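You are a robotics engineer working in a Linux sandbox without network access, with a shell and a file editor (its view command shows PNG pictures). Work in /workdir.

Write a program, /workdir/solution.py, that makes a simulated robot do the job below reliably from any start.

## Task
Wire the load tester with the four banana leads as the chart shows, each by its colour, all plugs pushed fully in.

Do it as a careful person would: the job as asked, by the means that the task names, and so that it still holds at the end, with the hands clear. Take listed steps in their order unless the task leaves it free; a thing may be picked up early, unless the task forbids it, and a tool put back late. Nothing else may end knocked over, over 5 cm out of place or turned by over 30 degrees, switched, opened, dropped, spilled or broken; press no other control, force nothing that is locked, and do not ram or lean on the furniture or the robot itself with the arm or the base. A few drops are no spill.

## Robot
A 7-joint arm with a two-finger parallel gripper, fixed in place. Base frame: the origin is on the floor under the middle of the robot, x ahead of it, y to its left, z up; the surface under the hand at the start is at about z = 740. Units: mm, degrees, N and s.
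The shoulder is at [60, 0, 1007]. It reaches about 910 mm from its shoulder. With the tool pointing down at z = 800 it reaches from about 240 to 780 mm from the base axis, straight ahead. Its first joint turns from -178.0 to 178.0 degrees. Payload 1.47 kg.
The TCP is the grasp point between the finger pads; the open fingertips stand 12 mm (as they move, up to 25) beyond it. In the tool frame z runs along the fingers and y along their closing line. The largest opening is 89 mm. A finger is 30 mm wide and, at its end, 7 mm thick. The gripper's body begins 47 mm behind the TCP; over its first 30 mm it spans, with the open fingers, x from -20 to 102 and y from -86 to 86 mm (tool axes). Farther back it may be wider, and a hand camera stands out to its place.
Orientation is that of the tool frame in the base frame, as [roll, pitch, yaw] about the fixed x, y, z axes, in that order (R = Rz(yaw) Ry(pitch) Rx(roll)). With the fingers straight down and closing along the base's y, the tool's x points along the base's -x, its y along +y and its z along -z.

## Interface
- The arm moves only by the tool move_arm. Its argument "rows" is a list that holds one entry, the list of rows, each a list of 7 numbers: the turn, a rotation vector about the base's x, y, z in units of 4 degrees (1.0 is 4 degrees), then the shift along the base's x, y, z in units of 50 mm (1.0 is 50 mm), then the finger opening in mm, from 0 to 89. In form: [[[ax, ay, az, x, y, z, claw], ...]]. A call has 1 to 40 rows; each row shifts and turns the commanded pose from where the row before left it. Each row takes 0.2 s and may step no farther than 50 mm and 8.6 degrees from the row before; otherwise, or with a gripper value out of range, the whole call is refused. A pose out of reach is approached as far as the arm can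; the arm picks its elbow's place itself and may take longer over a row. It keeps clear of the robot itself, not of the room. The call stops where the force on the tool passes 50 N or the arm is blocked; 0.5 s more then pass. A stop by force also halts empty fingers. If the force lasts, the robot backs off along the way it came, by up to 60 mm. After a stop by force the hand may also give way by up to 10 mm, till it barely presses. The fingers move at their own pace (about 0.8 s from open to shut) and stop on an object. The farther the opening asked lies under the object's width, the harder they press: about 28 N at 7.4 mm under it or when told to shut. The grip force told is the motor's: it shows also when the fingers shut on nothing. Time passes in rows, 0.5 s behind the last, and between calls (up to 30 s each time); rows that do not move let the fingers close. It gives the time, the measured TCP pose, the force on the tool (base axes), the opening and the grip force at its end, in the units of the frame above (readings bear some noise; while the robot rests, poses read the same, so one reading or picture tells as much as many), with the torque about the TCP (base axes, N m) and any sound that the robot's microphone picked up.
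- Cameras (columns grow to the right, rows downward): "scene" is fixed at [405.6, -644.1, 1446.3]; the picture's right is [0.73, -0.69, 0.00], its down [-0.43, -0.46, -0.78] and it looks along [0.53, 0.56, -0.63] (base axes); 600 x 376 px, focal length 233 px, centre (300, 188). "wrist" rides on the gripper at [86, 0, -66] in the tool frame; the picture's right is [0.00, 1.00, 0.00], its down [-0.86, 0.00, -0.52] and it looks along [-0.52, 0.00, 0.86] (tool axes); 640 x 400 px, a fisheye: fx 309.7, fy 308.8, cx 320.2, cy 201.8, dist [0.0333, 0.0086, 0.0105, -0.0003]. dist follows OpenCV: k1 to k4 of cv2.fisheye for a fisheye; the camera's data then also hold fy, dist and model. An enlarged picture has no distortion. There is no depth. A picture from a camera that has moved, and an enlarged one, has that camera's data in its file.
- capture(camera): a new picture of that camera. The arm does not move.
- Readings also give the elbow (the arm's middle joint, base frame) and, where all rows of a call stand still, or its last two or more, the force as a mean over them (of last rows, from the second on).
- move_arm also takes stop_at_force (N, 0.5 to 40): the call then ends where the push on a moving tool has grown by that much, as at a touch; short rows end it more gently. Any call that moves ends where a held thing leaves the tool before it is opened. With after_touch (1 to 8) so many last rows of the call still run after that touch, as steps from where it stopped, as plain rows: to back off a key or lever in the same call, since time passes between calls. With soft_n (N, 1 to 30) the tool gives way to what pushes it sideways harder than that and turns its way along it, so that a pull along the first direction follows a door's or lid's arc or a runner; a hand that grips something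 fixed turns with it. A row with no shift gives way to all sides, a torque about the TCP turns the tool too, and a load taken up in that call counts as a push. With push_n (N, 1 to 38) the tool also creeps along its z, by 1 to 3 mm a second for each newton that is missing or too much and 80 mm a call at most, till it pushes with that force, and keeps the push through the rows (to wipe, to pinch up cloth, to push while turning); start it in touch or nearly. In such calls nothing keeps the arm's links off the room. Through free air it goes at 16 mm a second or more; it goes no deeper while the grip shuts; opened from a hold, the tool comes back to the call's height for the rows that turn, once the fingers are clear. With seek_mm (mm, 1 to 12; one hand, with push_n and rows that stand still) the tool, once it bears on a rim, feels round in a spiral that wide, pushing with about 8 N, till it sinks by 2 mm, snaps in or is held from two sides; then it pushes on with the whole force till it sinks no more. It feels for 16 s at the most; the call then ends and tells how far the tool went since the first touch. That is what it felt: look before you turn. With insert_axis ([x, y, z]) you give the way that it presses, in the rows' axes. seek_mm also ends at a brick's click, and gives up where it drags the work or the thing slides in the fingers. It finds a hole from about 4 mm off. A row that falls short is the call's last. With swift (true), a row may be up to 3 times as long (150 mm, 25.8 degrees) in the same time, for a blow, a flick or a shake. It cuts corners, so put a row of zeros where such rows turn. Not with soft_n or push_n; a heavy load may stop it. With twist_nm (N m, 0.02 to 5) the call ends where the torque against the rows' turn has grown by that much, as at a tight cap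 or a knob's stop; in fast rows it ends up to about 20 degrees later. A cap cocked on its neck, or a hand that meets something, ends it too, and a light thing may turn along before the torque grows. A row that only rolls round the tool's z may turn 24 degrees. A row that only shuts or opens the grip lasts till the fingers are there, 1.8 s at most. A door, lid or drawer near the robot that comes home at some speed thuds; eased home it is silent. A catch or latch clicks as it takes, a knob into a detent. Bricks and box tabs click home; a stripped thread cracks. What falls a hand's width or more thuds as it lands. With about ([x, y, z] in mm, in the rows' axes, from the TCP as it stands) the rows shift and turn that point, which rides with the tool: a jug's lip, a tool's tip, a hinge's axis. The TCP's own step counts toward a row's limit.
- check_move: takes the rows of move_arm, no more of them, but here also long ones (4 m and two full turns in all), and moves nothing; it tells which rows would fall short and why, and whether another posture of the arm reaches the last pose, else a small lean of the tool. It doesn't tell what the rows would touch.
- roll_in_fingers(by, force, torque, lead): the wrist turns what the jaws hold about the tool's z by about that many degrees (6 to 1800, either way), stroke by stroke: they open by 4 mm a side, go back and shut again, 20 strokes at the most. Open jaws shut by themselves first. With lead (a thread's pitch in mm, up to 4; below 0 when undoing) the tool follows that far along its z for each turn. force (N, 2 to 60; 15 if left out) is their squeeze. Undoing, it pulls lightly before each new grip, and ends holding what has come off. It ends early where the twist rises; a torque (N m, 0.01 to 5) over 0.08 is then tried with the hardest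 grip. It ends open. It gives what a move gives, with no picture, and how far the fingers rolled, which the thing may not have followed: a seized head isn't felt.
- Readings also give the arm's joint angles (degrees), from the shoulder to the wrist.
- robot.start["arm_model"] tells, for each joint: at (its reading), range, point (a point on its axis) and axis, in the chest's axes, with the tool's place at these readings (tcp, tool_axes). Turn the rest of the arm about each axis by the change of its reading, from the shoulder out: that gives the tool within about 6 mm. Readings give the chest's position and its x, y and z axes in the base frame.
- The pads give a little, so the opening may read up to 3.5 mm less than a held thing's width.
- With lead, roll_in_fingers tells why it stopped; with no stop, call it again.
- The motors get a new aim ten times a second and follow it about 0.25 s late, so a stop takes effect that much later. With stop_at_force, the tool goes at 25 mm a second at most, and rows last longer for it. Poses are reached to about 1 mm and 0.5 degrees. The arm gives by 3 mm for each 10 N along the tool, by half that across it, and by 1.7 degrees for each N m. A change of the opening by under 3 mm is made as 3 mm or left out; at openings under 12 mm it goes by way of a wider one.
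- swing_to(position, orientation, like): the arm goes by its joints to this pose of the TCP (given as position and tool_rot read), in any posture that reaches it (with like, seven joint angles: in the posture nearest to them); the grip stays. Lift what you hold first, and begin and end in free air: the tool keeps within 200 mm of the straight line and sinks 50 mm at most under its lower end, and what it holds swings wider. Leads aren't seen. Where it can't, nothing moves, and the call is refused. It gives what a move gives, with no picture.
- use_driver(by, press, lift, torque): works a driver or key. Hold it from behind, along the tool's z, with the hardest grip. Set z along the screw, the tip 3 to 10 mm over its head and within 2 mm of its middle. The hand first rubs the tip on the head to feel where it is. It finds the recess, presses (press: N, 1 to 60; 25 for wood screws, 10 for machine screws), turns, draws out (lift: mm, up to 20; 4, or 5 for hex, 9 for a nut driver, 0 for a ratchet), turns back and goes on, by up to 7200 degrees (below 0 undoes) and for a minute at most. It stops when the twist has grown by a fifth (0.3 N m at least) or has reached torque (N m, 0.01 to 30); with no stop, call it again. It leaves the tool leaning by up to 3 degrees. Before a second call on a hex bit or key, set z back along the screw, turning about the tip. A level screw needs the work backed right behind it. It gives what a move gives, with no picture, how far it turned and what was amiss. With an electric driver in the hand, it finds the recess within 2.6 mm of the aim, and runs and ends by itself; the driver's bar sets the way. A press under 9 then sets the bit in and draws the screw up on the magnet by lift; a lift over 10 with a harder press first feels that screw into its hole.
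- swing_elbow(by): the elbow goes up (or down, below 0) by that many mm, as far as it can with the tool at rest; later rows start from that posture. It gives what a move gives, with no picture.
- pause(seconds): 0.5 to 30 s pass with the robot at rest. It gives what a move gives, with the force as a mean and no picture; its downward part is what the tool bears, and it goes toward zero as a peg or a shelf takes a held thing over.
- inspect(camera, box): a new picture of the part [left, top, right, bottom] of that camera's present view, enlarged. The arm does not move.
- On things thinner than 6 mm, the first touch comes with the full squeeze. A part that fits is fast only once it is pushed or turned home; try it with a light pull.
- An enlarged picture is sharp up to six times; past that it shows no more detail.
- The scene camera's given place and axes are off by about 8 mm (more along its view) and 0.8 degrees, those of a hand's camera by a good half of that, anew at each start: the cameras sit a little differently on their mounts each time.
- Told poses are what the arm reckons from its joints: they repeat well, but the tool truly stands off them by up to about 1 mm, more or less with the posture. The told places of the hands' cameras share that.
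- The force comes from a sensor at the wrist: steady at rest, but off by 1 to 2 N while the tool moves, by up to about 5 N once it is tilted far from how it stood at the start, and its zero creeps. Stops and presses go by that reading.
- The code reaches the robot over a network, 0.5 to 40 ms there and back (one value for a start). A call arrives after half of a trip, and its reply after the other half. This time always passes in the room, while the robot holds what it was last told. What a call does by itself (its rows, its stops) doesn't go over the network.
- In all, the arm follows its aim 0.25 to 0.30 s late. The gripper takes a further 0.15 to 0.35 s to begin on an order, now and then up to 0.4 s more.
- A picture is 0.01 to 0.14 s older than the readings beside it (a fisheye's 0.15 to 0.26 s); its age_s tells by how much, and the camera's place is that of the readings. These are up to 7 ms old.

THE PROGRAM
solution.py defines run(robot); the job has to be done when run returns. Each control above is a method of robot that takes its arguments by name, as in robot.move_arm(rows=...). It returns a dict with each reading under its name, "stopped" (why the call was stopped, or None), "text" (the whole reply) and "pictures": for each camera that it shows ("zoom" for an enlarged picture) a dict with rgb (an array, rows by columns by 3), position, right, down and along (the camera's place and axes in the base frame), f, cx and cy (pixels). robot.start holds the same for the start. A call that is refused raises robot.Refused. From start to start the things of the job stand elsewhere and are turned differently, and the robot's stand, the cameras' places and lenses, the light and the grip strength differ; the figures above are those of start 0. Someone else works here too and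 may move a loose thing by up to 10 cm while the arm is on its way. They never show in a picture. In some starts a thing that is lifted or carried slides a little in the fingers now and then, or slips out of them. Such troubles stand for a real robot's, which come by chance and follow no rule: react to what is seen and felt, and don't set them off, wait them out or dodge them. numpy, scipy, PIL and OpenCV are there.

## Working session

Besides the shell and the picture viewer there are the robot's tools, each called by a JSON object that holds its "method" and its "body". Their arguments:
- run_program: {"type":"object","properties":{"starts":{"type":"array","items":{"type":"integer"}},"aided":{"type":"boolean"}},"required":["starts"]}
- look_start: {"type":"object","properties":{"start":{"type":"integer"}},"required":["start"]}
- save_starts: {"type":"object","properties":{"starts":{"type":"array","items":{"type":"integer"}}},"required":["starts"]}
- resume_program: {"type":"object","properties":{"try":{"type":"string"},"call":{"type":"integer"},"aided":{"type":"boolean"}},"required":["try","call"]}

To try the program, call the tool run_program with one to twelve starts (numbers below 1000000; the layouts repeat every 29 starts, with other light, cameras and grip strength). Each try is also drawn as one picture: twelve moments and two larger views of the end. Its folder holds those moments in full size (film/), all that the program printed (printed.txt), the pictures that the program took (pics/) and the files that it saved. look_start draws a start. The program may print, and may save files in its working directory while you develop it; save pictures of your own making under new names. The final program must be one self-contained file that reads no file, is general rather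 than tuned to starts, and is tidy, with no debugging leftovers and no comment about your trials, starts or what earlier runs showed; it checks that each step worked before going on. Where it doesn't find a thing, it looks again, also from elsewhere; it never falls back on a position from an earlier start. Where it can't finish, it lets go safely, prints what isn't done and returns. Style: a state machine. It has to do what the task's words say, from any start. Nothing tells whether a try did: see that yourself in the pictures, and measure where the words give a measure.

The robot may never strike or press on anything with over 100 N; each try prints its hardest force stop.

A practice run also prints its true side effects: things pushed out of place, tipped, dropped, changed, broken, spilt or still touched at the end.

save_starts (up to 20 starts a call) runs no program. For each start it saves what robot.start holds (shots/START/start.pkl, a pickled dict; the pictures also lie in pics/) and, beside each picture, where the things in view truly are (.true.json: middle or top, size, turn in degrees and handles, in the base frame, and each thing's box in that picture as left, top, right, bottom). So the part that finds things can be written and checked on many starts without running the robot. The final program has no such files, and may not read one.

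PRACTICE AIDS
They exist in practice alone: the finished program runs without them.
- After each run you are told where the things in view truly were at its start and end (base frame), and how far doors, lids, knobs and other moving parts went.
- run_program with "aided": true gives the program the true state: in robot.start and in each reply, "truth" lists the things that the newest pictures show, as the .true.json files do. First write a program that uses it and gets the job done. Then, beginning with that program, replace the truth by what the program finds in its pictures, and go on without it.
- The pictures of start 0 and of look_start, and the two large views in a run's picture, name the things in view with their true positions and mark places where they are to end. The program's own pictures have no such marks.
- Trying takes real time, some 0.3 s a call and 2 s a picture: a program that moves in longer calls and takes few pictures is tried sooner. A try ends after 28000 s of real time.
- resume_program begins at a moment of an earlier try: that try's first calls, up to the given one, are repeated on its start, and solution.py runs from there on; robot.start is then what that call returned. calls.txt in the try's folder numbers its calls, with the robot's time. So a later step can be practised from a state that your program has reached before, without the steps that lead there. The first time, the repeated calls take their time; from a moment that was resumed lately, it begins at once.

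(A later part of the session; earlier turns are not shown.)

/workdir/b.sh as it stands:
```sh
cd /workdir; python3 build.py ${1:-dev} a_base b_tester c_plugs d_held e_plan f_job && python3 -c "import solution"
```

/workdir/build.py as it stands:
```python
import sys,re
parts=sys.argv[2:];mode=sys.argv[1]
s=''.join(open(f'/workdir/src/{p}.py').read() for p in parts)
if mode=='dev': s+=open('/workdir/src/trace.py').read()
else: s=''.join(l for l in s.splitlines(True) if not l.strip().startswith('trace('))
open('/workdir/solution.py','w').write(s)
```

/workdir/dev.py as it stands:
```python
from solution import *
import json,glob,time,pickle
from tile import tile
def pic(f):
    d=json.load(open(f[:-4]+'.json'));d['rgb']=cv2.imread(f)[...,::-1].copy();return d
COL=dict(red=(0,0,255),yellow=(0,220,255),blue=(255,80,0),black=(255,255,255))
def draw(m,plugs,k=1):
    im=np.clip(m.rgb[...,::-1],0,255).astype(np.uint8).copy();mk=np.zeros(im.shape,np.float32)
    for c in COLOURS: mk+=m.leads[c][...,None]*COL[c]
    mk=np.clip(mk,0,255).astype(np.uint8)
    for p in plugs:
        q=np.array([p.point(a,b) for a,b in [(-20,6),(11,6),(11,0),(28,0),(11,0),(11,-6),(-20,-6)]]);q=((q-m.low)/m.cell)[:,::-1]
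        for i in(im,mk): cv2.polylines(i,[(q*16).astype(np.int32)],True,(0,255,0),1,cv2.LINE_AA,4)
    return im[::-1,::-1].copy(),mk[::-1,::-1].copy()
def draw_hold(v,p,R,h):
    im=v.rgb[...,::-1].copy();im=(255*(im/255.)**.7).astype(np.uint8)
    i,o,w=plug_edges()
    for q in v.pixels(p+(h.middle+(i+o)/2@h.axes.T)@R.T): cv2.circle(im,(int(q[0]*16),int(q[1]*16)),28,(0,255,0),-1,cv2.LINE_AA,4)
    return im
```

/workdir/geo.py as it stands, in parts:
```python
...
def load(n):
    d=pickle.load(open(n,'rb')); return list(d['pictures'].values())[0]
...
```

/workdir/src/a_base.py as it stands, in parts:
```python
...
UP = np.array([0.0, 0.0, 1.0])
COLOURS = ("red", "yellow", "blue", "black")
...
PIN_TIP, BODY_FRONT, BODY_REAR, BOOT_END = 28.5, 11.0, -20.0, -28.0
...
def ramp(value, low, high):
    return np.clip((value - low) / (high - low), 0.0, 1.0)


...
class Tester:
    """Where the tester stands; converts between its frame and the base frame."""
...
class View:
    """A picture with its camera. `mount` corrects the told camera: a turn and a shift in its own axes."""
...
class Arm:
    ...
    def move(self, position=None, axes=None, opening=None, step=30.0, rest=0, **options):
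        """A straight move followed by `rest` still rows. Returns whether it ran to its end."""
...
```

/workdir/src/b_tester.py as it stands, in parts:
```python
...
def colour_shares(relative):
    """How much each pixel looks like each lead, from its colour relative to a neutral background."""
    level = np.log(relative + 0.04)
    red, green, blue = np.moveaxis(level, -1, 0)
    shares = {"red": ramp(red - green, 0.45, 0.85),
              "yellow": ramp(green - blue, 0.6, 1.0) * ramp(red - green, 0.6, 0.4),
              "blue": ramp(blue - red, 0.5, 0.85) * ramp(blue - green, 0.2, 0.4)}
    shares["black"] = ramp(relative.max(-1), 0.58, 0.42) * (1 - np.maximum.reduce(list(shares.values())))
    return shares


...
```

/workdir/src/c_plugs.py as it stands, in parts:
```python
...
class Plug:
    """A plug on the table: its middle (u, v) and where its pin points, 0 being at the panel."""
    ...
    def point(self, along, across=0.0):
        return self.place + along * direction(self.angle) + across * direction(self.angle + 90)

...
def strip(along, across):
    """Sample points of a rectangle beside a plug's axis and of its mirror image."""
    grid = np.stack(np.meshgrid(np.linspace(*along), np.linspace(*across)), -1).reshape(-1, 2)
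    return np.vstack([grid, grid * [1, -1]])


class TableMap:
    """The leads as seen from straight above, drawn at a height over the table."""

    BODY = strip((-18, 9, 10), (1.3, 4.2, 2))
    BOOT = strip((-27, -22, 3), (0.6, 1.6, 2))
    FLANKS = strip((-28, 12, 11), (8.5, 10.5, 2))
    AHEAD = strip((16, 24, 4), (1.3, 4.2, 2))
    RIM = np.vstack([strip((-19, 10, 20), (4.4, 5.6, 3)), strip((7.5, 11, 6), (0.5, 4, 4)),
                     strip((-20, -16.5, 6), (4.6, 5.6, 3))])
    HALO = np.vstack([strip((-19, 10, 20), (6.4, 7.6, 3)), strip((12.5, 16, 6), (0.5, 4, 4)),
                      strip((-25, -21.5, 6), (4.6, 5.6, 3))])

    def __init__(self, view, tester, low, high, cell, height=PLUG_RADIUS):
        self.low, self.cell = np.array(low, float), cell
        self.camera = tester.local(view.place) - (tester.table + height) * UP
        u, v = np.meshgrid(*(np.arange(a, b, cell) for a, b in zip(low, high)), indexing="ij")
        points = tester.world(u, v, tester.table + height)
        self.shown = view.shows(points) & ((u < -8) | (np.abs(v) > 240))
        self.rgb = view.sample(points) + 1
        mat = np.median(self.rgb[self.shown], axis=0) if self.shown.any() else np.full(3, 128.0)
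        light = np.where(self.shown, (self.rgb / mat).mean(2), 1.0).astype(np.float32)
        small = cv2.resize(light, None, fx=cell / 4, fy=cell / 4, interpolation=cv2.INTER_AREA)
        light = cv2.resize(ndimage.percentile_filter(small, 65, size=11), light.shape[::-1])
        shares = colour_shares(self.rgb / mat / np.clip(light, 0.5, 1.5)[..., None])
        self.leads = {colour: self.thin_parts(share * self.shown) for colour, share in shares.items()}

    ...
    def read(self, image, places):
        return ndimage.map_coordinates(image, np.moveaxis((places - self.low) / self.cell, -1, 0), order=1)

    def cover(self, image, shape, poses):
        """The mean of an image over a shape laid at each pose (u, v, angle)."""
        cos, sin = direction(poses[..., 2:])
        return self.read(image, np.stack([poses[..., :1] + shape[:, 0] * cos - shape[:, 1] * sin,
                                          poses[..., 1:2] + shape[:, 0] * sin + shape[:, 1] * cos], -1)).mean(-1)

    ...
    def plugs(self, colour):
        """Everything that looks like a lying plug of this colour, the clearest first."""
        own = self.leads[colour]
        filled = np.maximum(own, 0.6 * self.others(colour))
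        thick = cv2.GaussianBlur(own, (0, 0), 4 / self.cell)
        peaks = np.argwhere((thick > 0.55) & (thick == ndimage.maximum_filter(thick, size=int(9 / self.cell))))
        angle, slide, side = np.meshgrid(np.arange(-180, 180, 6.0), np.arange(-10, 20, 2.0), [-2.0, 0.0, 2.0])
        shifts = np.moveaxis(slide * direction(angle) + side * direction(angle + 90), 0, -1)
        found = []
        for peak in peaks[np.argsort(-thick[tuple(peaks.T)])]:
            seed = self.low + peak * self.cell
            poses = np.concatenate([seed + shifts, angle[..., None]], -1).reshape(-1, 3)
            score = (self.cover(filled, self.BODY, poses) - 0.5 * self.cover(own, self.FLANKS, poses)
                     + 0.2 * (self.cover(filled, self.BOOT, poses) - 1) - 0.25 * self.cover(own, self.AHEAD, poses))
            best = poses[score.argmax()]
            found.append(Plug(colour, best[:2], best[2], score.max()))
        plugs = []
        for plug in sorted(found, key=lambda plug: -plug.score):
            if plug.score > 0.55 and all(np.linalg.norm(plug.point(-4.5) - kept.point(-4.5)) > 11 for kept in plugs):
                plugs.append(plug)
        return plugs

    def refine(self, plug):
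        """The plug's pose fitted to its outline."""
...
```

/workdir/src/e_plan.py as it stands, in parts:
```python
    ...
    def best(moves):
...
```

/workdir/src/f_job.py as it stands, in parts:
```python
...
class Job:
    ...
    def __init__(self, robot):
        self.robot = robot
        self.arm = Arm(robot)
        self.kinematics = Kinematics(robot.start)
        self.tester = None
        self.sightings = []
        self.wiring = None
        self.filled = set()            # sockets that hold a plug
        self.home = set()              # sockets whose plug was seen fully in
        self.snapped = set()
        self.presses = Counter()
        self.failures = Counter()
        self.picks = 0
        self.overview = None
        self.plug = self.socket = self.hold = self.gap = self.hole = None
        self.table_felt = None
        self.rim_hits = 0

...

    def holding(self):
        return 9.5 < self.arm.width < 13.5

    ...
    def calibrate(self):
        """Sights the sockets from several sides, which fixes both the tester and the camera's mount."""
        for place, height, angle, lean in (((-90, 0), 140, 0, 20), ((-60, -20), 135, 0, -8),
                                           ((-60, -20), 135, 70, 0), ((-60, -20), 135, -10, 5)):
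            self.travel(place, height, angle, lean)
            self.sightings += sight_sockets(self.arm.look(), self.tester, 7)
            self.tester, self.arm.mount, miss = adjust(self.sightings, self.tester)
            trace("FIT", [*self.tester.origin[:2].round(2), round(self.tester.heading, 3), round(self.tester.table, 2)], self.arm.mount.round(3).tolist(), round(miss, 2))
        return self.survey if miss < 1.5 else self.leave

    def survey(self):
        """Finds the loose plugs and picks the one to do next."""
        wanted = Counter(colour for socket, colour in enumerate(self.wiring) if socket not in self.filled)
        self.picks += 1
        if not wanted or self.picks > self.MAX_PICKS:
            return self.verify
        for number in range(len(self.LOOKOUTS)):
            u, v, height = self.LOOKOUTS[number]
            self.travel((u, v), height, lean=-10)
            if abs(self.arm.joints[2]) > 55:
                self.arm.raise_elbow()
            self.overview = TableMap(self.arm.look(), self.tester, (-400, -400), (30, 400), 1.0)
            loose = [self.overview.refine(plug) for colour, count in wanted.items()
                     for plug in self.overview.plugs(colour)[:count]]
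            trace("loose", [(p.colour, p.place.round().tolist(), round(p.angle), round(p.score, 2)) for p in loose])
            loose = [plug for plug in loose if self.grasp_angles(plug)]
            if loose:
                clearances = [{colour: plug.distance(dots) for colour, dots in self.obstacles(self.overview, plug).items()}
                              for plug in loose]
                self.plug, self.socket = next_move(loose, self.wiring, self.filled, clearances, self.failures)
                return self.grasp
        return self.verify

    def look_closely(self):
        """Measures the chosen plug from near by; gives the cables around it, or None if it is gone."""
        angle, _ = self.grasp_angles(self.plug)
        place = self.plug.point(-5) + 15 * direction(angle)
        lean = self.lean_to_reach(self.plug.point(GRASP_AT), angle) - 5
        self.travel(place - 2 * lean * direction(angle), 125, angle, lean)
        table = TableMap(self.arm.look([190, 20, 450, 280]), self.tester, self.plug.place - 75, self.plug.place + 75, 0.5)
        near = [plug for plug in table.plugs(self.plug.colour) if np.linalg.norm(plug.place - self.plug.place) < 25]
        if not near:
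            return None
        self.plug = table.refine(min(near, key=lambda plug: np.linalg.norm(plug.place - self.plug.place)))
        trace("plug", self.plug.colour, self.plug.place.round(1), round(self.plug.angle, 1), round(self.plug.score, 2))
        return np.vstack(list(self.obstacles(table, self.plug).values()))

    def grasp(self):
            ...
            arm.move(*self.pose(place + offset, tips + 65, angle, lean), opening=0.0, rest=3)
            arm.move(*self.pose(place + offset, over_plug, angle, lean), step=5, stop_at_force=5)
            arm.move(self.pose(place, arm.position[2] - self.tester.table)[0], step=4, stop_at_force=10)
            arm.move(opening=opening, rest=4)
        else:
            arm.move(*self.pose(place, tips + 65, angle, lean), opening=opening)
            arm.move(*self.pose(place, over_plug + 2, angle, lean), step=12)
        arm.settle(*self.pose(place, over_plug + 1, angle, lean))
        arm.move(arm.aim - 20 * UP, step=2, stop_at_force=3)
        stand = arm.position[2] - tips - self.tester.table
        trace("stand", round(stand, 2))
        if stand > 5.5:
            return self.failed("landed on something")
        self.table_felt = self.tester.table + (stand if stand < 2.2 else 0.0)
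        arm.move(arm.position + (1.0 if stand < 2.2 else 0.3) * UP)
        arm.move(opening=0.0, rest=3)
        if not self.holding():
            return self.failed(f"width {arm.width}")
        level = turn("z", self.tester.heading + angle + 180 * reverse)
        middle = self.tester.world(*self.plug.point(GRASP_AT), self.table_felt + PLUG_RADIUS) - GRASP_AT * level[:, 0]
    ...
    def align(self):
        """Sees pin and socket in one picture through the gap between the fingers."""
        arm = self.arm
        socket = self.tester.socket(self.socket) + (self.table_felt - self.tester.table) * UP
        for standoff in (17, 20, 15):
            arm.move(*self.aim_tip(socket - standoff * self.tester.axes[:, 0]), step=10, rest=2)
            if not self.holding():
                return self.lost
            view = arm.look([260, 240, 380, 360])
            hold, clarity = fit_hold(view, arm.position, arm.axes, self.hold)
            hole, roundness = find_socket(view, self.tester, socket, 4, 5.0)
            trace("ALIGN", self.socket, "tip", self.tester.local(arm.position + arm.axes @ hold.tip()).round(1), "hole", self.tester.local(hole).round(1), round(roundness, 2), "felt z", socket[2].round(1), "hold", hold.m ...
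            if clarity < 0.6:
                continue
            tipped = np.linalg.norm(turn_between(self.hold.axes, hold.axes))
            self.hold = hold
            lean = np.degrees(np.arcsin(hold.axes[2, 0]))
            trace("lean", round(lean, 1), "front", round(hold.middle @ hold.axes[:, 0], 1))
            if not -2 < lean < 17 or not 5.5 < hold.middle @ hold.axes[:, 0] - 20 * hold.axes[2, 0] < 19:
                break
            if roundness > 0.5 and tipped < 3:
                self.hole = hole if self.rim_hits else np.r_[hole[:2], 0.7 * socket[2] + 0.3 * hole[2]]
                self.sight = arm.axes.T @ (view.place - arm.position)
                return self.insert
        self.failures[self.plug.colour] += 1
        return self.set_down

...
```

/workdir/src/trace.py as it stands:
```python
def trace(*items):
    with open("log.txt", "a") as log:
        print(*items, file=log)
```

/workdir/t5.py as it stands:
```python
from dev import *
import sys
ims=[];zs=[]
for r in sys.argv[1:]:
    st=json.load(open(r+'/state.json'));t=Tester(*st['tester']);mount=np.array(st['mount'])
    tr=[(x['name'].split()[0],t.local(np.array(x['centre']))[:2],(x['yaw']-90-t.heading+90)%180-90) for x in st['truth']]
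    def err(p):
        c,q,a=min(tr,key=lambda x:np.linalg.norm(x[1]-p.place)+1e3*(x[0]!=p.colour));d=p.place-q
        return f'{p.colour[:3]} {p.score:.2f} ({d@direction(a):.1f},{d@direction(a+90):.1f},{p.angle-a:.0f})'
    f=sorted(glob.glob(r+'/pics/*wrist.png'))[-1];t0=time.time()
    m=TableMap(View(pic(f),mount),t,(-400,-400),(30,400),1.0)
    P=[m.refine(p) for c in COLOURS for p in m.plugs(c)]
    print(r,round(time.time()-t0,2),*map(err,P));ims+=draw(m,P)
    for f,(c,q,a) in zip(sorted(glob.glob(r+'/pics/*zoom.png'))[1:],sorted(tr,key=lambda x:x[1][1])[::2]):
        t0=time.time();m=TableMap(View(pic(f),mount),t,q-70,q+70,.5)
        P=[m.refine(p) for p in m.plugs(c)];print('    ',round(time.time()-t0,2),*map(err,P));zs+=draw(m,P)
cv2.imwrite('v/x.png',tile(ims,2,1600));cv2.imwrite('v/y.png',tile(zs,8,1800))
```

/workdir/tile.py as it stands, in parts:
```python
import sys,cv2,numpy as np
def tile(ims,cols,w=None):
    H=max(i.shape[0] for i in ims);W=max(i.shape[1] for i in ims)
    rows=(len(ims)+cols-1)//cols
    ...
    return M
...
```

```bash
cd /workdir; grep -v "^   move\|^  push\|^  socket" runs/013_start0/log.txt | cut -c1-260 | head -150
```

```text
== find_tester
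red sockets 0.5105619
== read_chart
chart Counter({('black', 'red', 'red', 'yellow', 'black', 'blue', 'blue', 'yellow'): 22})
== calibrate
FIT [np.float64(551.33), np.float64(321.11), np.float64(45.232), np.float64(741.55)] [-0.379, 0.141, -0.197, -0.005, -3.758, -0.303] 0.07
FIT [np.float64(550.1), np.float64(319.97), np.float64(45.169), np.float64(740.65)] [-0.355, 0.125, -0.167, 0.074, -5.416, -1.056] 0.05
FIT [np.float64(549.31), np.float64(320.41), np.float64(45.152), np.float64(740.43)] [-0.325, 0.128, -0.166, 0.9, -5.598, -1.112] 0.07
FIT [np.float64(549.16), np.float64(320.52), np.float64(45.166), np.float64(740.42)] [-0.278, 0.126, -0.16, 1.071, -5.286, -1.147] 0.12
== survey
loose [('black', [-316.0, -266.0], -90, np.float32(0.98)), ('black', [-65.0, -17.0], 6, np.float32(0.97)), ('red', [-52.0, 91.0], -5, np.float32(0.99)), ('red', [-57.0, 40.0], -5, np.float32(0.99)), ('yellow', [-52.0, -193.0], 0, np.float32(0.99)), ('yellow', 
plan 3.61 [('red', 91, 1), ('red', 39, 2), ('yellow', -192, 7), ('yellow', -140, 3), ('blue', 221, 5), ('blue', 170, 6), ('black', -265, 0), ('black', -16, 4)]
== grasp
plug red [-51.   91.8] -5.3 1.0
grasp angle -5.3 reverse False lean 5.0 opening 20 hits 0
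stand -0.63
== carry
== align
hold slide/side/pitch [-0.15  0.15  0.73] 0.94
ALIGN 1 tip [-17.1 142.7 779.8] hole [ -0.  142.8 780.8] 0.91 felt z 779.8 hold [-9.8  0.1 22.1]
lean 3.9 front 11.2
== insert
OUTCOME 1 home
== release
== survey
loose [('black', [-65.0, -17.0], 5, np.float32(0.96)), ('black', [-321.0, -266.0], -104, np.float32(0.94)), ('red', [-56.0, 37.0], -8, np.float32(0.97)), ('yellow', [-52.0, -193.0], 1, np.float32(0.99)), ('yellow', [-54.0, -141.0], 1, np.float32(0.99)), ('blue
plan 4.15 [('red', 37, 2), ('yellow', -192, 7), ('yellow', -141, 3), ('blue', 221, 5), ('blue', 170, 6), ('black', -16, 0), ('black', -266, 4)]
== grasp
plug red [-54.6  38.5] -8.0 1.0
grasp angle -8.0 reverse False lean 5.0 opening 20 hits 0
stand -0.43
== carry
== align
hold slide/side/pitch [-1.    0.68  1.69] 0.84
ALIGN 2 tip [-18.2  88.  781.3] hole [  0.   88.1 780.5] 0.9 felt z 780.0 hold [-8.5  0.7 22.1]
lean 3.4 front 9.8
== insert
OUTCOME 2 home
== release
== survey
loose [('black', [-65.0, -17.0], 7, np.float32(0.97)), ('black', [-316.0, -267.0], -87, np.float32(0.94)), ('yellow', [-52.0, -193.0], 0, np.float32(0.99)), ('yellow', [-53.0, -141.0], 1, np.float32(0.98)), ('blue', [-102.0, 221.0], 14, np.float32(0.98)), ('bl
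plan 4.74 [('yellow', -193, 7), ('yellow', -141, 3), ('blue', 221, 5), ('blue', 170, 6), ('black', -16, 0), ('black', -266, 4)]
== grasp
plug yellow [ -49.7 -192.6] 2.0 1.0
grasp angle 2.0 reverse False lean 5.0 opening 20 hits 0
stand -0.63
== carry
== align
hold slide/side/pitch [-1.78  0.44  0.04] 0.95
ALIGN 7 tip [ -19.1 -201.9  780. ] hole [   0.  -202.2  780.1] 0.91 felt z 779.8 hold [-7.1  0.4 22.6]
lean 5.2 front 9.1
== insert
OUTCOME 7 home
== release
== survey
loose [('black', [-66.0, -16.0], 7, np.float32(0.98)), ('black', [-59.0, -68.0], 7, np.float32(0.93)), ('yellow', [-52.0, -139.0], -1, np.float32(0.97)), ('blue', [-90.0, 171.0], 14, np.float32(0.98)), ('blue', [-102.0, 222.0], 14, np.float32(0.98))]
plan 3.66 [('black', -16, 4), ('yellow', -138, 3), ('blue', 221, 5), ('blue', 170, 6), ('black', -67, 0)]
== grasp
plug black [-63.2 -15.9] 6.9 0.99
grasp angle 6.9 reverse False lean 5.0 opening 20 hits 0
stand -0.53
== carry
== align
hold slide/side/pitch [-0.4   0.26  1.77] 0.88
ALIGN 4 tip [-17.6 -26.7 780.8] hole [  0.  -27.1 780.4] 0.86 felt z 779.9 hold [-9.3  0.3 22.1]
lean 3.2 front 10.5
== insert
OUTCOME 4 home
== release
== survey
loose [('black', [-316.0, -266.0], -92, np.float32(0.99)), ('yellow', [-51.0, -140.0], -1, np.float32(0.97)), ('blue', [-102.0, 222.0], 15, np.float32(0.98)), ('blue', [-89.0, 171.0], 13, np.float32(0.98))]
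plan 3.75 [('yellow', -139, 3), ('blue', 221, 5), ('blue', 170, 6), ('black', -266, 0)]
== grasp
plug yellow [ -48.9 -139.3] -1.0 1.0
grasp angle -1.0 reverse False lean 5.0 opening 20 hits 0
stand -0.43
== carry
== align
hold slide/side/pitch [-0.87  0.19  3.78] 0.88
ALIGN 3 tip [-18.   28.3 781.8] hole [  0.   28.1 780.5] 0.87 felt z 780.0 hold [-8.5  0.2 21.6]
lean 1.2 front 9.0
hold slide/side/pitch [-0.59 -0.12  0.34] 0.86
ALIGN 3 tip [-20.8  27.8 780.1] hole [  0.   27.9 780.2] 0.44 felt z 780.0 hold [-7.9  0.1 21.5]
lean 0.9 front 8.3
hold slide/side/pitch [0.3  0.17 0.31] 0.86
ALIGN 3 tip [-15.2  28.  780.6] hole [ -0.   28.  780.3] 0.84 felt z 780.0 hold [-8.2  0.2 21.5]
lean 0.6 front 8.4
== insert
OUTCOME 3 home
== release
== survey
loose [('black', [-316.0, -266.0], -92, np.float32(0.99)), ('blue', [-101.0, 221.0], 14, np.float32(0.99)), ('blue', [-89.0, 171.0], 13, np.float32(0.98))]
plan 3.65 [('blue', 221, 5), ('blue', 170, 6), ('black', -266, 0)]
== grasp
plug blue [-99.8 221.9] 13.4 1.0
grasp angle 13.4 reverse False lean 5.0 opening 20 hits 0
stand -0.23
== carry
== align
hold slide/side/pitch [-0.62  0.21 -0.08] 0.9
ALIGN 5 tip [-17.6 -87.4 780. ] hole [ -0.  -87.3 780.4] 0.89 felt z 780.2 hold [-8.3  0.2 22.6]
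lean 5.4 front 10.4
== insert
OUTCOME 5 home
== release
== survey
loose [('black', [-319.0, -267.0], -104, np.float32(0.96)), ('blue', [-109.0, 165.0], 35, np.float32(0.98))]
plan 2.63 [('blue', 165, 6), ('black', -266, 0)]
== grasp
plug blue [-108.2  166. ] 34.6 1.0
grasp angle 34.6 reverse False lean 5.0 opening 20 hits 0
stand -0.63
== carry
== align
hold slide/side/pitch [-1.09  0.05  1.41] 0.89
ALIGN 6 tip [ -19.2 -142.4  780.7] hole [   0.  -142.2  780.4] 0.87 felt z 779.8 hold [-8.2  0.1 22.4]
lean 3.7 front 9.6
== insert
OUTCOME 6 home
== release
== survey
loose [('black', [-316.0, -266.0], -87, np.float32(0.92))]
plan 1.99 [('black', -265, 0)]
== grasp
FAILED black not there
== survey
ELBOW [ 90.5  13.9 -65.5 102.    9.3  81.7 157.2] [ 464.4  235.4 1000.1]
loose [('black', [-315.0, -265.0], -87, np.float32(0.93))]
plan 2.38 [('black', -265, 0)]
== grasp
FAILED black not there
== survey
ELBOW [ 91.   14.5 -66.2 101.8   9.8  82.  157. ] [ 464.4  235.8 1000.6]
loose [('black', [-315.0, -265.0], -89, np.float32(0.9))]
plan 2.78 [('black', -265, 0)]
== grasp
FAILED black not there
== survey
ELBOW [ 83.   11.4 -56.2 101.7   6.2  81.6 160. ] [ 464.5  236.6 1000.6]
loose [('black', [-316.0, -266.0], -90, np.float32(0.92))]
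plan 3.19 [('black', -266, 0)]
== grasp
FAILED black not there
== survey
ELBOW [ 81.4  11.3 -54.6 101.5   6.2  81.7 160. ] [ 465.2  236.6 1000.8]
loose [('black', [-315.0, -266.0], -89, np.float32(0.95))]
plan 3.59 [('black', -266, 0)]
== grasp
FAILED black not there
== survey
```

View /workdir/runs/013_start0/film.png

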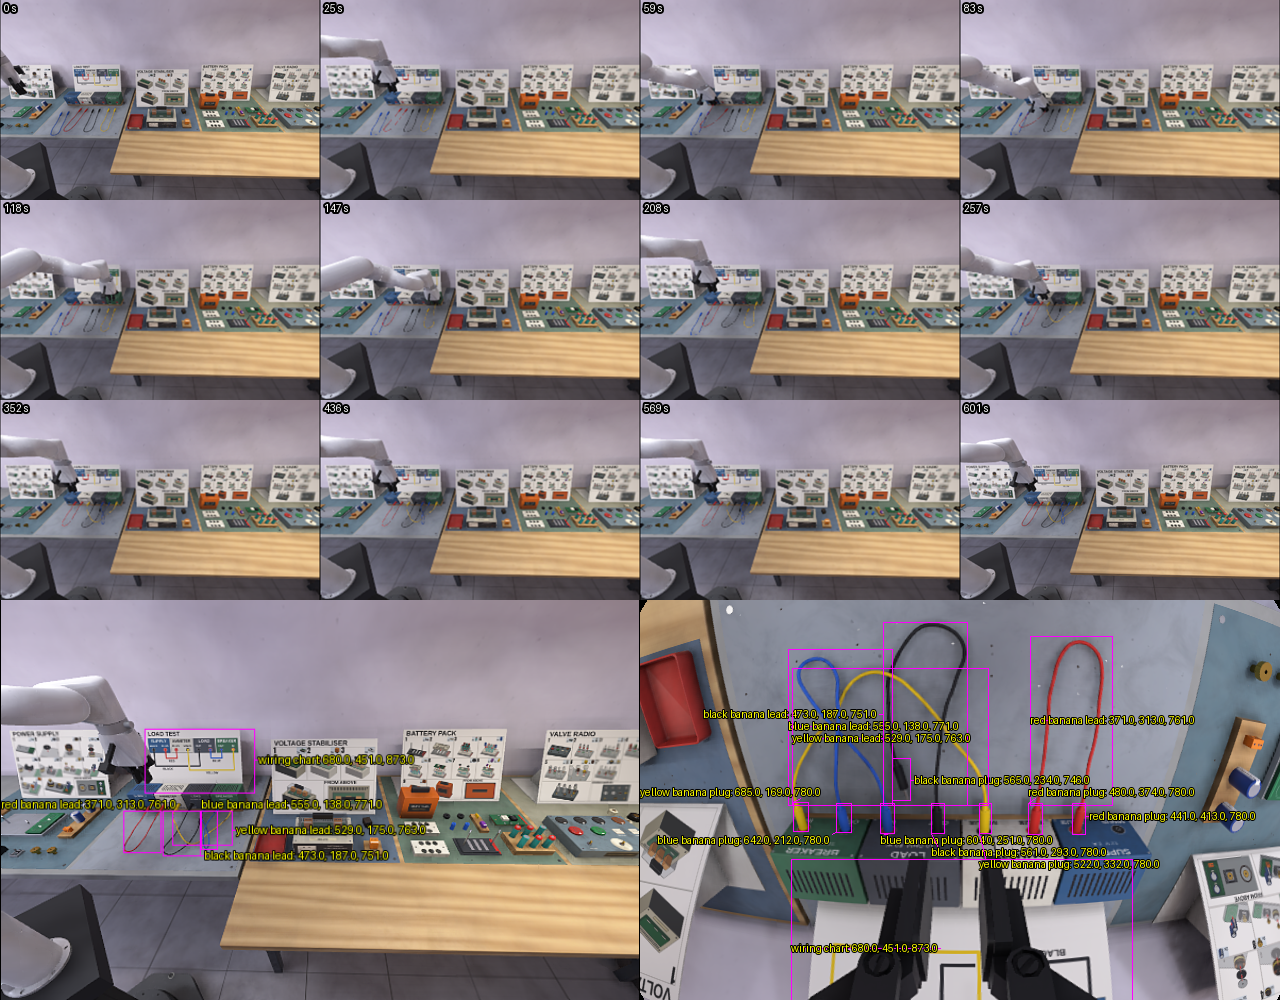

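```bash
cd /workdir; cat >> dev.py <<'E'
import re
def fit_of(r):
    l=[x for x in open(r+'/log.txt') if x.startswith('FIT')][-1].replace('np.float64','')
    a,b=re.findall(r'\[.*?\]',l);return Tester(*eval(a)),np.array(eval(b))
def overviews(r):
    t,m=fit_of(r);out=[]
    for f in sorted(glob.glob(r+'/pics/*wrist.png')):
        d=json.load(open(f[:-4]+'.json'))
        if d['along'][2]<-.92 and d['position'][2]>1000: out.append(f)
    return out
E
cat > ov.py <<'E'
from dev import *
import sys
r=sys.argv[1];t,mount=fit_of(r);F=overviews(r);print(len(F),[f[-14:-10] for f in F])
ims=[]
for k in map(int,sys.argv[2:]):
    m=TableMap(View(pic(F[k]),mount),t,(-400,-400),(30,400),1.0)
    P=[m.refine(p) for c in COLOURS for p in m.plugs(c)]
    print(k,[(p.colour,p.place.round().tolist(),round(p.angle),round(float(p.score),2)) for p in P]);ims+=draw(m,P)
cv2.imwrite('v/x.png',tile(ims,2,1400))
E
python3 ov.py runs/013_start0 0 7; grep "^seat" runs/013_start0/log.txt; awk '/== insert/{n++} n==1||n==5' runs/013_start0/log.txt | awk '/== insert/{p=1} /== release/{p=0} p' | grep "^  push\|==" | cut -c1-150
```

```text
36 ['/019', '/068', '/110', '/155', '/200', '/247', '/285', '/326', '/332', '/338', '/345', '/351', '/358', '/364', '/370', '/377', '/383', '/390', '/396', '/402', '/409', '/415', '/421', '/428', '/434', '/440', '/447', '/453', '/459', '/465', '/472', '/478', '/484', '/491', '/497', '/503']
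0 [('red', [-52.0, 91.0], -5, 0.99), ('red', [-57.0, 40.0], -5, 0.99), ('yellow', [-52.0, -193.0], 0, 0.99), ('yellow', [-53.0, -141.0], 1, 0.99), ('blue', [-90.0, 171.0], 14, 0.98), ('blue', [-102.0, 221.0], 14, 0.98), ('black', [-316.0, -266.0], -90, 0.98), ('black', [-65.0, -17.0], 6, 0.96), ('black', [-59.0, -68.0], 8, 0.93)]
7 [('black', [-316.0, -266.0], -87, 0.92), ('black', [-50.0, -72.0], 11, 0.87)]
seat 1 red body 1.0 side 0.25 gap 0.25 step 0.94
seat 2 red body 1.0 side -1.0 gap 0.5 step 0.93
seat 3 yellow body 1.0 side -1.25 gap 0.5 step 0.9
seat 4 black body 0.79 side 0.75 gap 0.75 step 0.75
seat 5 blue body 1.0 side 1.0 gap 0.5 step 0.91
seat 6 blue body 1.0 side 1.0 gap 0.75 step 0.92
seat 7 yellow body 1.0 side 1.25 gap 0.75 step 0.92
== insert
  push [  3.3 142.7 779.9] [ 0.  -0.  -0.2]
  push [  5.5 142.8 780.2] [-0.6 -0.2 -0.2]
  push [  6.3 142.7 780.1] [-3.2  0.   1. ]
  push [  7.3 142.5 780.3] [-5.8 -0.3  0.7]
  push [  7.8 142.5 780.2] [-7.9 -0.5  0.7]
  push [ 10.7 142.5 780.1] [-5.2  0.1 -1.1]
  push [ 12.  142.6 780.2] [-5.9 -0.  -1.6]
  push [ 12.9 142.6 779.9] [-8.9 -0.2  0.2]
  push [ 13.3 142.6 780. ] [-12.6   0.1   1.6]
  push [ 14.  142.5 780.1] [-15.4  -0.2   2.3]
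  push [ 14.1 142.7 780.1] [-17.6   1.    1.8]
  push [ 14.8 142.8 780.4] [-20.8   0.3   2.6]
  push [ 18.  142.6 780.1] [-16.6   0.1  -2.1]
  push [ 18.8 142.6 780.2] [-18.7  -0.1  -1.3]
== insert
  push [  5.4  27.6 780.4] [-0.  -0.3  0.9]
  push [  6.4  27.5 780.4] [-2.2 -0.1  1. ]
  push [  7.3  27.6 780.3] [-4.7  0.1  0.9]
  push [  9.2  27.6 780.4] [-4.1 -0.1 -1.1]
  push [ 11.8  27.4 780. ] [-4.1  0.1 -1. ]
  push [ 12.5  27.4 780. ] [-7.   0.3  0.6]
  push [ 13.3  27.7 780.4] [-9.   0.2  0.3]
  push [ 13.9  27.6 780.4] [-11.8   0.7   1.4]
  push [ 13.9  27.4 780.3] [-15.1   0.9   1.2]
  push [ 14.4  27.4 780.1] [-18.4   0.2   2.2]
  push [ 17.4  27.4 780.2] [-14.4  -0.4  -1.1]
  push [ 18.6  27.5 780.3] [-14.4  -0.3  -1.8]
```

View /workdir/v/x.png

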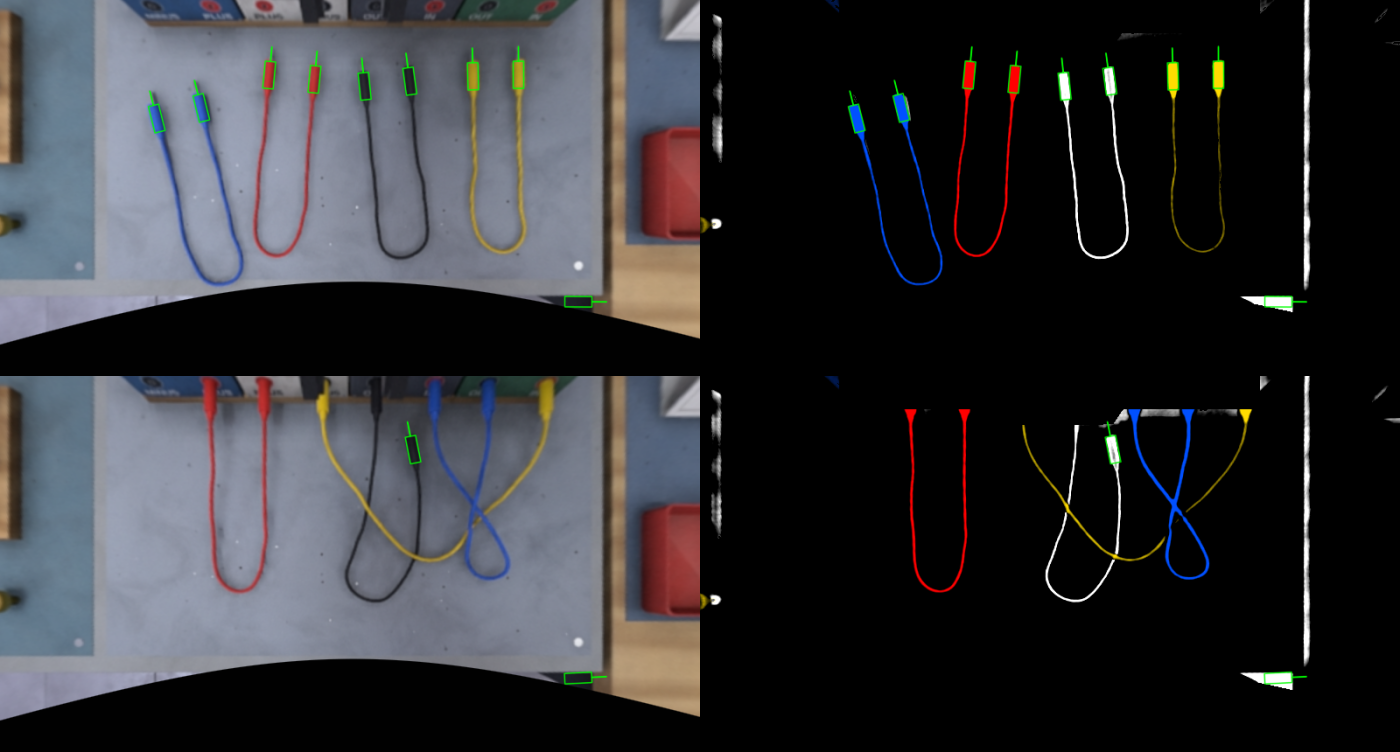

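```bash
cd /workdir; awk '/== insert/{n++} n==1||n==3' runs/013_start0/log.txt | awk '/== insert/{p=1} /== release/{p=0} p' | cut -c1-170 | sed 's/  */ /g'; awk '/== insert/{m=0} /^  push/{gsub(/[\[\]]/," ");if(-$5>m)m=-$5} /OUTCOME/{print $0,m}' runs/013_start0/log.txt
```

```text
== insert
 move [417.1 390.1 801.5] err [ 0.3 -0.4 -0.2] [ 0.3 -0.2 0.3] F [ 0.2 -0.1 0. ] w 11.9 J [-22. 35.9 172.1] 
 move [416.9 390.4 801.7] err [ 0.6 -0.7 -0.5] [0.2 0.1 0. ] F [ 0.1 -0.1 0.1] w 11.9 J [-22.2 36.7 172.6] 
 move [416.6 390.7 801.9] err [-0.1 -0.3 0.2] [0.2 0.2 0.3] F [ 0.4 -0.1 0.1] w 11.9 J [-22.1 36.8 172.3] 
 move [417.2 390.5 801.5] err [ 0.1 -0.9 -0.4] [0.5 0. 0.1] F [0.4 0.1 0.3] w 11.9 J [-22.2 35.8 172.6] 
 move [417.2 390.5 801.5] err [ 0. -1. -0.5] [0.5 0. 0.1] F [ 0.32 -0.06 0.26] w 11.9 J [-22.2 35.9 172.6] 
 move [423.5 396.8 801.5] err [-1.4 -1.6 -0.4] [0.5 0. 0.1] F [ 0.4 -0.1 0. ] w 11.9 J [-21.9 36.6 172.5] stopped in row 7: the force on the tool changed by as much 
 move [422.1 395.2 801.1] err [0.1 0. 0. ] [0. 0. 0.] F [ 0.35 -0.08 0.04] w 11.9 J [-21.9 36.6 172.5] 
 push [ 3.3 142.7 779.9] [ 0. -0. -0.2]
 move [423.7 396.8 801.5] err [0.2 0.1 0.3] [-0.6 -0.2 0.3] F [ 0.04 -0.58 0.1 ] w 11.9 J [-22.1 37.6 172.6] 
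 push [ 5.5 142.8 780.2] [-0.6 -0.2 -0.2]
 move [425.2 398.3 801.9] err [-0.7 -0.8 -0.2] [-0.5 0.1 0. ] F [-1.96 -2.32 1.29] w 11.9 J [-21.9 38. 172.5] 
 push [ 6.3 142.7 780.1] [-3.2 0. 1. ]
 move [426.8 399.8 802.6] err [-1.6 -1.7 -0.7] [-0.6 0.3 -0.2] F [-3.53 -4.41 0.95] w 11.9 J [-21.8 38. 172.5] 
 push [ 7.3 142.5 780.3] [-5.8 -0.3 0.7]
 move [428.4 401.3 803.3] err [-2.5 -3. -1.3] [-0.9 0.7 0. ] F [-4.87 -5.97 0.95] w 11.9 J [-21.7 38.4 172. ] 
 push [ 7.8 142.5 780.2] [-7.9 -0.5 0.7]
 move [429.8 402.5 803.8] err [-2. -2.3 -2.2] [-0.7 0.7 0.1] F [-3.44 -3.64 -0.88] w 11.9 J [-21.6 38. 171.9] 
 push [ 10.7 142.5 780.1] [-5.2 0.1 -1.1]
 move [431.3 404.1 803.9] err [-2.8 -2.8 -2.4] [-0.8 0.3 0.2] F [-3.84 -4.25 -1.39] w 11.9 J [-21.8 37.7 172.4] 
 push [ 12. 142.6 780.2] [-5.9 -0. -1.6]
 move [432.9 405.7 803.9] err [-3.7 -3.7 -2.4] [-1.1 0.3 0.2] F [-5.78 -6.52 0.47] w 11.9 J [-21.8 38.4 172.4] 
 push [ 12.9 142.6 779.9] [-8.9 -0.2 0.2]
 move [434.2 406.9 804.3] err [-4.6 -4.7 -2.7] [-1. 0.8 0.2] F [-8.66 -8.89 1.89] w 11.9 J [-21.4 38.6 171.8] 
 push [ 13.3 142.6 780. ] [-12.6 0.1 1.6]
 move [435.4 408.2 805.1] err [-5.4 -5.4 -3.4] [-1.2 0.6 0.2] F [-10.37 -11.08 2.53] w 11.9 J [-21.7 38.5 172.4] 
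 push [ 14. 142.5 780.1] [-15.4 -0.2 2.3]
 move [436.7 409.4 806.2] err [-6.5 -6.4 -4.3] [-1.6 0.9 0.3] F [-12.78 -11.84 2.02] w 11.9 J [-21.6 39.2 172.3] 
 push [ 14.1 142.7 780.1] [-17.6 1. 1.8]
 move [437.8 410.9 807.1] err [-7.6 -7.2 -5.1] [-1.7 1. -0.1] F [-14.56 -14.62 2.9 ] w 11.9 J [-21.7 38.9 172.7] 
 push [ 14.8 142.8 780.4] [-20.8 0.3 2.6]
 move [439. 412.2 808.2] err [-6.1 -6.6 -6.6] [-1.7 1.1 0.1] F [-11.45 -11.8 -1.85] w 11.9 J [-21.4 38.9 171.9] SNAP
 push [ 18. 142.6 780.1] [-16.6 0.1 -2.1]
 move [440.4 413.7 808. ] err [-7. -7.6 -6.3] [-1.8 1.3 0.1] F [-12.75 -13.37 -1.07] w 11.9 J [-21.4 39. 171.9] 
 push [ 18.8 142.6 780.2] [-18.7 -0.1 -1.3]
 move [433.8 406.5 801.7] err [-0.5 -0.2 0. ] [-0.5 -0.1 0.1] F [-1.56 -2.16 -1.02] w 11.9 J [-21.7 39.2 172.5] 
OUTCOME 1 home
== insert
 move [663.6 148.1 801.8] err [ 0.2 -0.4 0.2] [-0. 0. 0.3] F [ 0.2 -0.2 0. ] w 11.9 J [-26.7 48.3 131.2] 
 move [663.4 148.5 801.6] err [ 0.2 -0.7 0.5] [-0.1 0.1 -0. ] F [ 0.3 -0.3 0. ] w 11.9 J [-26.8 48.2 131.7] 
 move [663.3 148.7 801.4] err [ 0.3 -0.9 0.5] [-0.1 0.1 0.4] F [ 0.3 -0.2 0.1] w 11.9 J [-26.7 48.2 131.2] 
 move [663.3 148.7 801.4] err [ 0.3 -0.9 0.5] [-0.1 0.1 0.3] F [ 0.29 -0.16 -0.02] w 11.9 J [-26.7 48.2 131.2] 
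 move [669.7 155.1 801.4] err [ 0.1 -0.8 0.4] [-0.1 0.1 0.3] F [-0.6 -1.6 0.6] w 11.9 J [-26.4 49.2 132. ] 
 move [669.7 155.1 801.4] err [ 0.1 -0.8 0.4] [-0.1 0.1 0.3] F [-0.28 -1.99 0.39] w 11.9 J [-26.5 49.1 132.1] 
 push [ 4.8 -202.1 779.9] [-1.7 -0.9 0.4]
 move [671.4 156.5 802. ] err [-0.6 -1. -0.3] [-0.2 0.2 0.5] F [-2.61 -3.32 1.09] w 11.9 J [-26.4 49.6 132.2] 
 push [ 6.3 -202. 779.7] [-4.3 -0.2 1.1]
 move [673. 158. 802.7] err [-2.1 -2.1 -1. ] [-0.1 0.4 0.2] F [-4.5 -4.11 0.66] w 11.9 J [-26.4 49.5 132.6] 
 push [ 6.7 -202. 779.8] [-6.2 0.6 0.7]
 move [674.1 159.4 803.3] err [-1.8 -2.2 -1.6] [-0.1 0.5 0. ] F [-3.56 -4.13 -0.39] w 11.9 J [-26.4 49.8 132.9] 
 push [ 8.5 -202.1 779.7] [-5.5 -0.1 -0.4]
 move [675.7 161. 803.6] err [-1.9 -2.2 -1.9] [-0.4 0.4 0.2] F [-3.42 -4.19 -0.52] w 11.9 J [-26.4 49.6 132.8] 
 push [ 10.7 -201.9 779.7] [-5.5 -0.2 -0.5]
 move [677.3 162.5 803.9] err [-2.8 -3.2 -2.1] [-0.6 0.5 0.3] F [-6.6 -5.3 0.69] w 11.9 J [-26.3 50.1 132.9] 
 push [ 11.5 -202. 779.7] [-8.5 1.3 0.7]
 move [678.3 164. 804.5] err [-3.4 -4.4 -2.8] [-0.5 0.7 0.4] F [-8.45 -6.5 0.31] w 11.9 J [-26.2 50.3 132.8] 
 push [ 12.1 -202. 779.7] [-10.7 1.7 0.3]
 move [679.2 165.7 804.9] err [-4.4 -5.8 -3.2] [-0.5 1. 0.3] F [-9.88 -8.32 0.96] w 11.9 J [-26.2 50.5 133. ] 
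 push [ 12.2 -201.8 779.6] [-13. 1.5 1. ]
 move [680.2 167.3 805.6] err [-4.5 -7. -3.6] [-0.8 1.2 0.1] F [-11.39 -9.59 0.56] w 11.9 J [-26.4 50.5 133.5] 
 push [ 13. -202.4 779.8] [-14.9 1.6 0.6]
 move [681.1 168.9 806.1] err [-5.1 -8.5 -4.3] [-1. 1.2 0.1] F [-13.37 -10.52 1.24] w 11.9 J [-26.4 50.2 133.2] 
 push [ 13.4 -202.4 779.7] [-17. 2.4 1.3]
 move [681.8 170.7 806.9] err [-5.6 -9.8 -5. ] [-0.9 1.5 -0.3] F [-14.26 -12.34 1.02] w 11.9 J [-26.3 50.7 133.5] 
 push [ 13.9 -202.4 779.8] [-18.9 1.7 1. ]
 move [682.7 172.3 807.5] err [-4.8 -9. -6.1] [-0.9 1.1 -0.4] F [-10.22 -10.86 -2.14] w 11.9 J [-26.2 49.8 133.4] SNAP
 push [ 17. -201.9 779.6] [-15. -0.1 -2.1]
 move [684.2 173.7 807.3] err [ -5.2 -10. -5.8] [-1.1 1.5 -0.4] F [-12.33 -12.17 -1.22] w 11.9 J [-26.2 51.1 133.6] 
 push [ 17.8 -202.2 779.4] [-17.4 0.5 -1.2]
 move [679.4 164.1 801.5] err [-0.4 -0.4 0. ] [-0.3 0.1 0.2] F [-0.46 -2.21 0.03] w 11.9 J [-26.2 50.7 133.5] 
OUTCOME 7 home
OUTCOME 1 home 20.8
OUTCOME 2 home 10.4
OUTCOME 7 home 18.9
OUTCOME 4 home 18.9
OUTCOME 3 home 18.4
OUTCOME 5 home 10
OUTCOME 6 home 13.3
```

```bash
cd /workdir; python3 - <<'E'
p='src/b_tester.py';s=open(p).read()
s=s.replace("ramp(green - blue, 0.6, 1.0)","ramp(green - blue, 0.5, 0.85)")
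open(p,'w').write(s)
p='src/c_plugs.py';s=open(p).read()
s=s.replace('''        light = cv2.resize(ndimage.percentile_filter(small, 65, size=11), light.shape[::-1])
''','''        around = cv2.resize(ndimage.percentile_filter(small, 65, size=11), light.shape[::-1])
        along_panel = cv2.resize(ndimage.percentile_filter(small, 65, size=(1, 21)), light.shape[::-1])
        light = np.where(u > -40, np.minimum(around, along_panel), around)
''')
s=s.replace("np.clip(light, 0.5, 1.5)","np.clip(light, 0.4, 1.5)")
s=s.replace('''    RIM = np.vstack(''','''    CABLE = strip((-22, -6, 9), (0.3, 1.0, 2))
    BESIDE_CABLE = strip((-22, -6, 9), (5.0, 7.0, 2))
    RIM = np.vstack(''')
s=s.replace('''            found.append(Plug(colour, best[:2], best[2], score.max()))
''','''            plug = Plug(colour, best[:2], best[2], score.max())
            bends = np.array([[*plug.point(BOOT_END + 3), plug.angle + bend] for bend in range(-45, 46, 5)])
            cable = (self.cover(filled, self.CABLE, bends) - self.cover(own, self.BESIDE_CABLE, bends)).max()
            hidden = 1 - self.cover(self.shown.astype(float), self.FLANKS, best)
            plug.score -= 0.3 * ramp(cable, 0.6, 0.1) + 0.5 * hidden
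            found.append(plug)
''')
s=s.replace("plug.score > 0.55","plug.score > 0.5")
open(p,'w').write(s)
p='src/f_job.py';s=open(p).read()
s=s.replace('''        self.picks = 0
''','''        self.picks = 0
        self.mirages = []              # supposed plugs that a close look did not bear out
''')
s=s.replace('''            loose = [self.overview.refine(plug) for colour, count in wanted.items()
                     for plug in self.overview.plugs(colour)[:count]]
''','''            loose = [self.overview.refine(plug) for colour, count in wanted.items()
                     for plug in sorted(self.overview.plugs(colour), key=self.trust, reverse=True)[:count]
                     if self.trust(plug) > 0.4]
''')
s=s.replace('''    def holding(self):''','''    def trust(self, plug):
        return plug.score - 0.25 * sum(mirage.colour == plug.colour and np.linalg.norm(mirage.place - plug.place) < 25
                                       for mirage in self.mirages)

    def holding(self):''')
s=s.replace('''        if not near:
            return None
''','''        if not near:
            self.mirages.append(self.plug)
            return None
''')
s=s.replace('''        arm.move(arm.aim - 20 * UP, step=2, stop_at_force=3)
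        stand = arm.position[2] - tips - self.tester.table
        trace("stand", round(stand, 2))
''','''        for force in (3, 4):
            arm.move(arm.aim - 20 * UP, step=2, stop_at_force=force)
            stand = arm.position[2] - tips - self.tester.table
            trace("stand", round(stand, 2))
            if stand < 1.2:
                break
''')
s=s.replace("-2 < lean < 17","-5 < lean < 17")
s=s.replace("abs(self.arm.joints[2]) > 55","abs(self.arm.joints[2]) > 70")
s=s.replace("for standoff in (17, 20, 15):","for standoff in (16.5, 14.5, 19):")
s=s.replace("round(p.score, 2)) for p in loose","round(float(p.score), 2)) for p in loose")
s=s.replace('[*self.tester.origin[:2].round(2), round(self.tester.heading, 3), round(self.tester.table, 2)]','np.round([*self.tester.origin[:2], self.tester.heading, self.tester.table], 3).tolist()')
open(p,'w').write(s)
E
sh b.sh; python3 ov.py runs/013_start0 0 3 7; python3 t5.py runs/012_start{0,4,11} | cut -c1-330
```

```text
36 ['/019', '/068', '/110', '/155', '/200', '/247', '/285', '/326', '/332', '/338', '/345', '/351', '/358', '/364', '/370', '/377', '/383', '/390', '/396', '/402', '/409', '/415', '/421', '/428', '/434', '/440', '/447', '/453', '/459', '/465', '/472', '/478', '/484', '/491', '/497', '/503']
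0 [('red', [-52.0, 91.0], -5, 0.99), ('red', [-57.0, 40.0], -5, 0.99), ('yellow', [-51.0, -193.0], 0, 1.0), ('yellow', [-53.0, -141.0], 1, 1.0), ('blue', [-90.0, 171.0], 14, 0.98), ('blue', [-102.0, 221.0], 14, 0.98), ('black', [-65.0, -17.0], 6, 0.96), ('black', [-59.0, -68.0], 8, 0.93), ('black', [-316.0, -266.0], -90, 0.75), ('black', [-279.0, -297.0], -179, 0.51)]
3 [('yellow', [-52.0, -139.0], -1, 0.99), ('blue', [-102.0, 222.0], 14, 0.98), ('blue', [-90.0, 171.0], 14, 0.94), ('black', [-66.0, -16.0], 7, 0.98), ('black', [-59.0, -68.0], 7, 0.93), ('black', [-316.0, -266.0], -85, 0.72), ('black', [-281.0, -296.0], -179, 0.53)]
7 [('blue', [-20.0, -156.0], -7, 0.51), ('black', [-50.0, -72.0], 11, 0.89), ('black', [-316.0, -266.0], -87, 0.72), ('black', [-283.0, -297.0], -179, 0.54)]
runs/012_start0 0.42 red 1.00 (0.2,1.6,0) red 1.00 (0.3,1.6,-0) yel 1.00 (0.4,2.0,-1) yel 1.00 (0.2,1.7,-1) blu 0.99 (0.1,1.7,2) blu 0.98 (1.0,1.7,1) bla 0.98 (-0.1,1.6,0) bla 0.90 (-0.0,0.9,-1) bla 0.50 (-248.5,-198.7,-186)
     0.1 yel 1.00 (1.9,2.2,0) yel 1.00 (2.3,2.2,-0)
     0.09 bla 0.98 (1.1,1.5,1) bla 0.97 (1.2,0.8,-0)
     0.11 red 1.00 (1.6,1.3,-0) red 1.00 (1.7,1.0,-0)
     0.09 blu 1.00 (2.4,1.4,1) blu 1.00 (1.6,1.5,1)
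runs/012_start4 0.47 red 0.99 (-0.5,1.1,0) red 0.99 (0.2,0.7,0) yel 1.00 (0.9,1.6,-2) yel 0.99 (0.2,0.9,-3) blu 1.00 (1.2,2.1,3) blu 0.99 (1.5,1.7,1) bla 0.87 (0.5,1.2,0) bla 0.82 (1.0,0.5,0)
     0.08 yel 1.00 (1.9,2.2,-0) yel 1.00 (1.5,1.5,-0)
     0.08 bla 0.99 (2.0,0.6,1) bla 0.91 (1.8,1.1,1)
     0.08 red 1.00 (2.0,1.1,1) red 1.00 (1.3,1.5,1)
     0.09 blu 1.00 (2.1,1.7,-0) blu 1.00 (1.9,1.7,0)
runs/012_start11 0.36 red 1.00 (1.0,1.4,1) red 1.00 (0.5,2.1,0) yel 1.00 (0.5,1.0,-2) yel 0.98 (-0.2,3.5,3) blu 0.99 (0.9,1.7,1) blu 0.98 (-0.5,1.8,1) bla 0.98 (0.3,1.5,-0) bla 0.92 (-0.0,1.2,-0)
     0.1 yel 1.00 (2.2,2.9,0) yel 1.00 (1.9,2.7,0)
     0.09 bla 0.99 (1.6,2.4,2) bla 0.99 (1.3,2.0,1)
     0.07 red 1.00 (1.7,2.5,1) red 1.00 (2.0,1.5,1)
     0.08 blu 1.00 (0.6,2.1,0) blu 1.00 (2.0,1.7,0)
```

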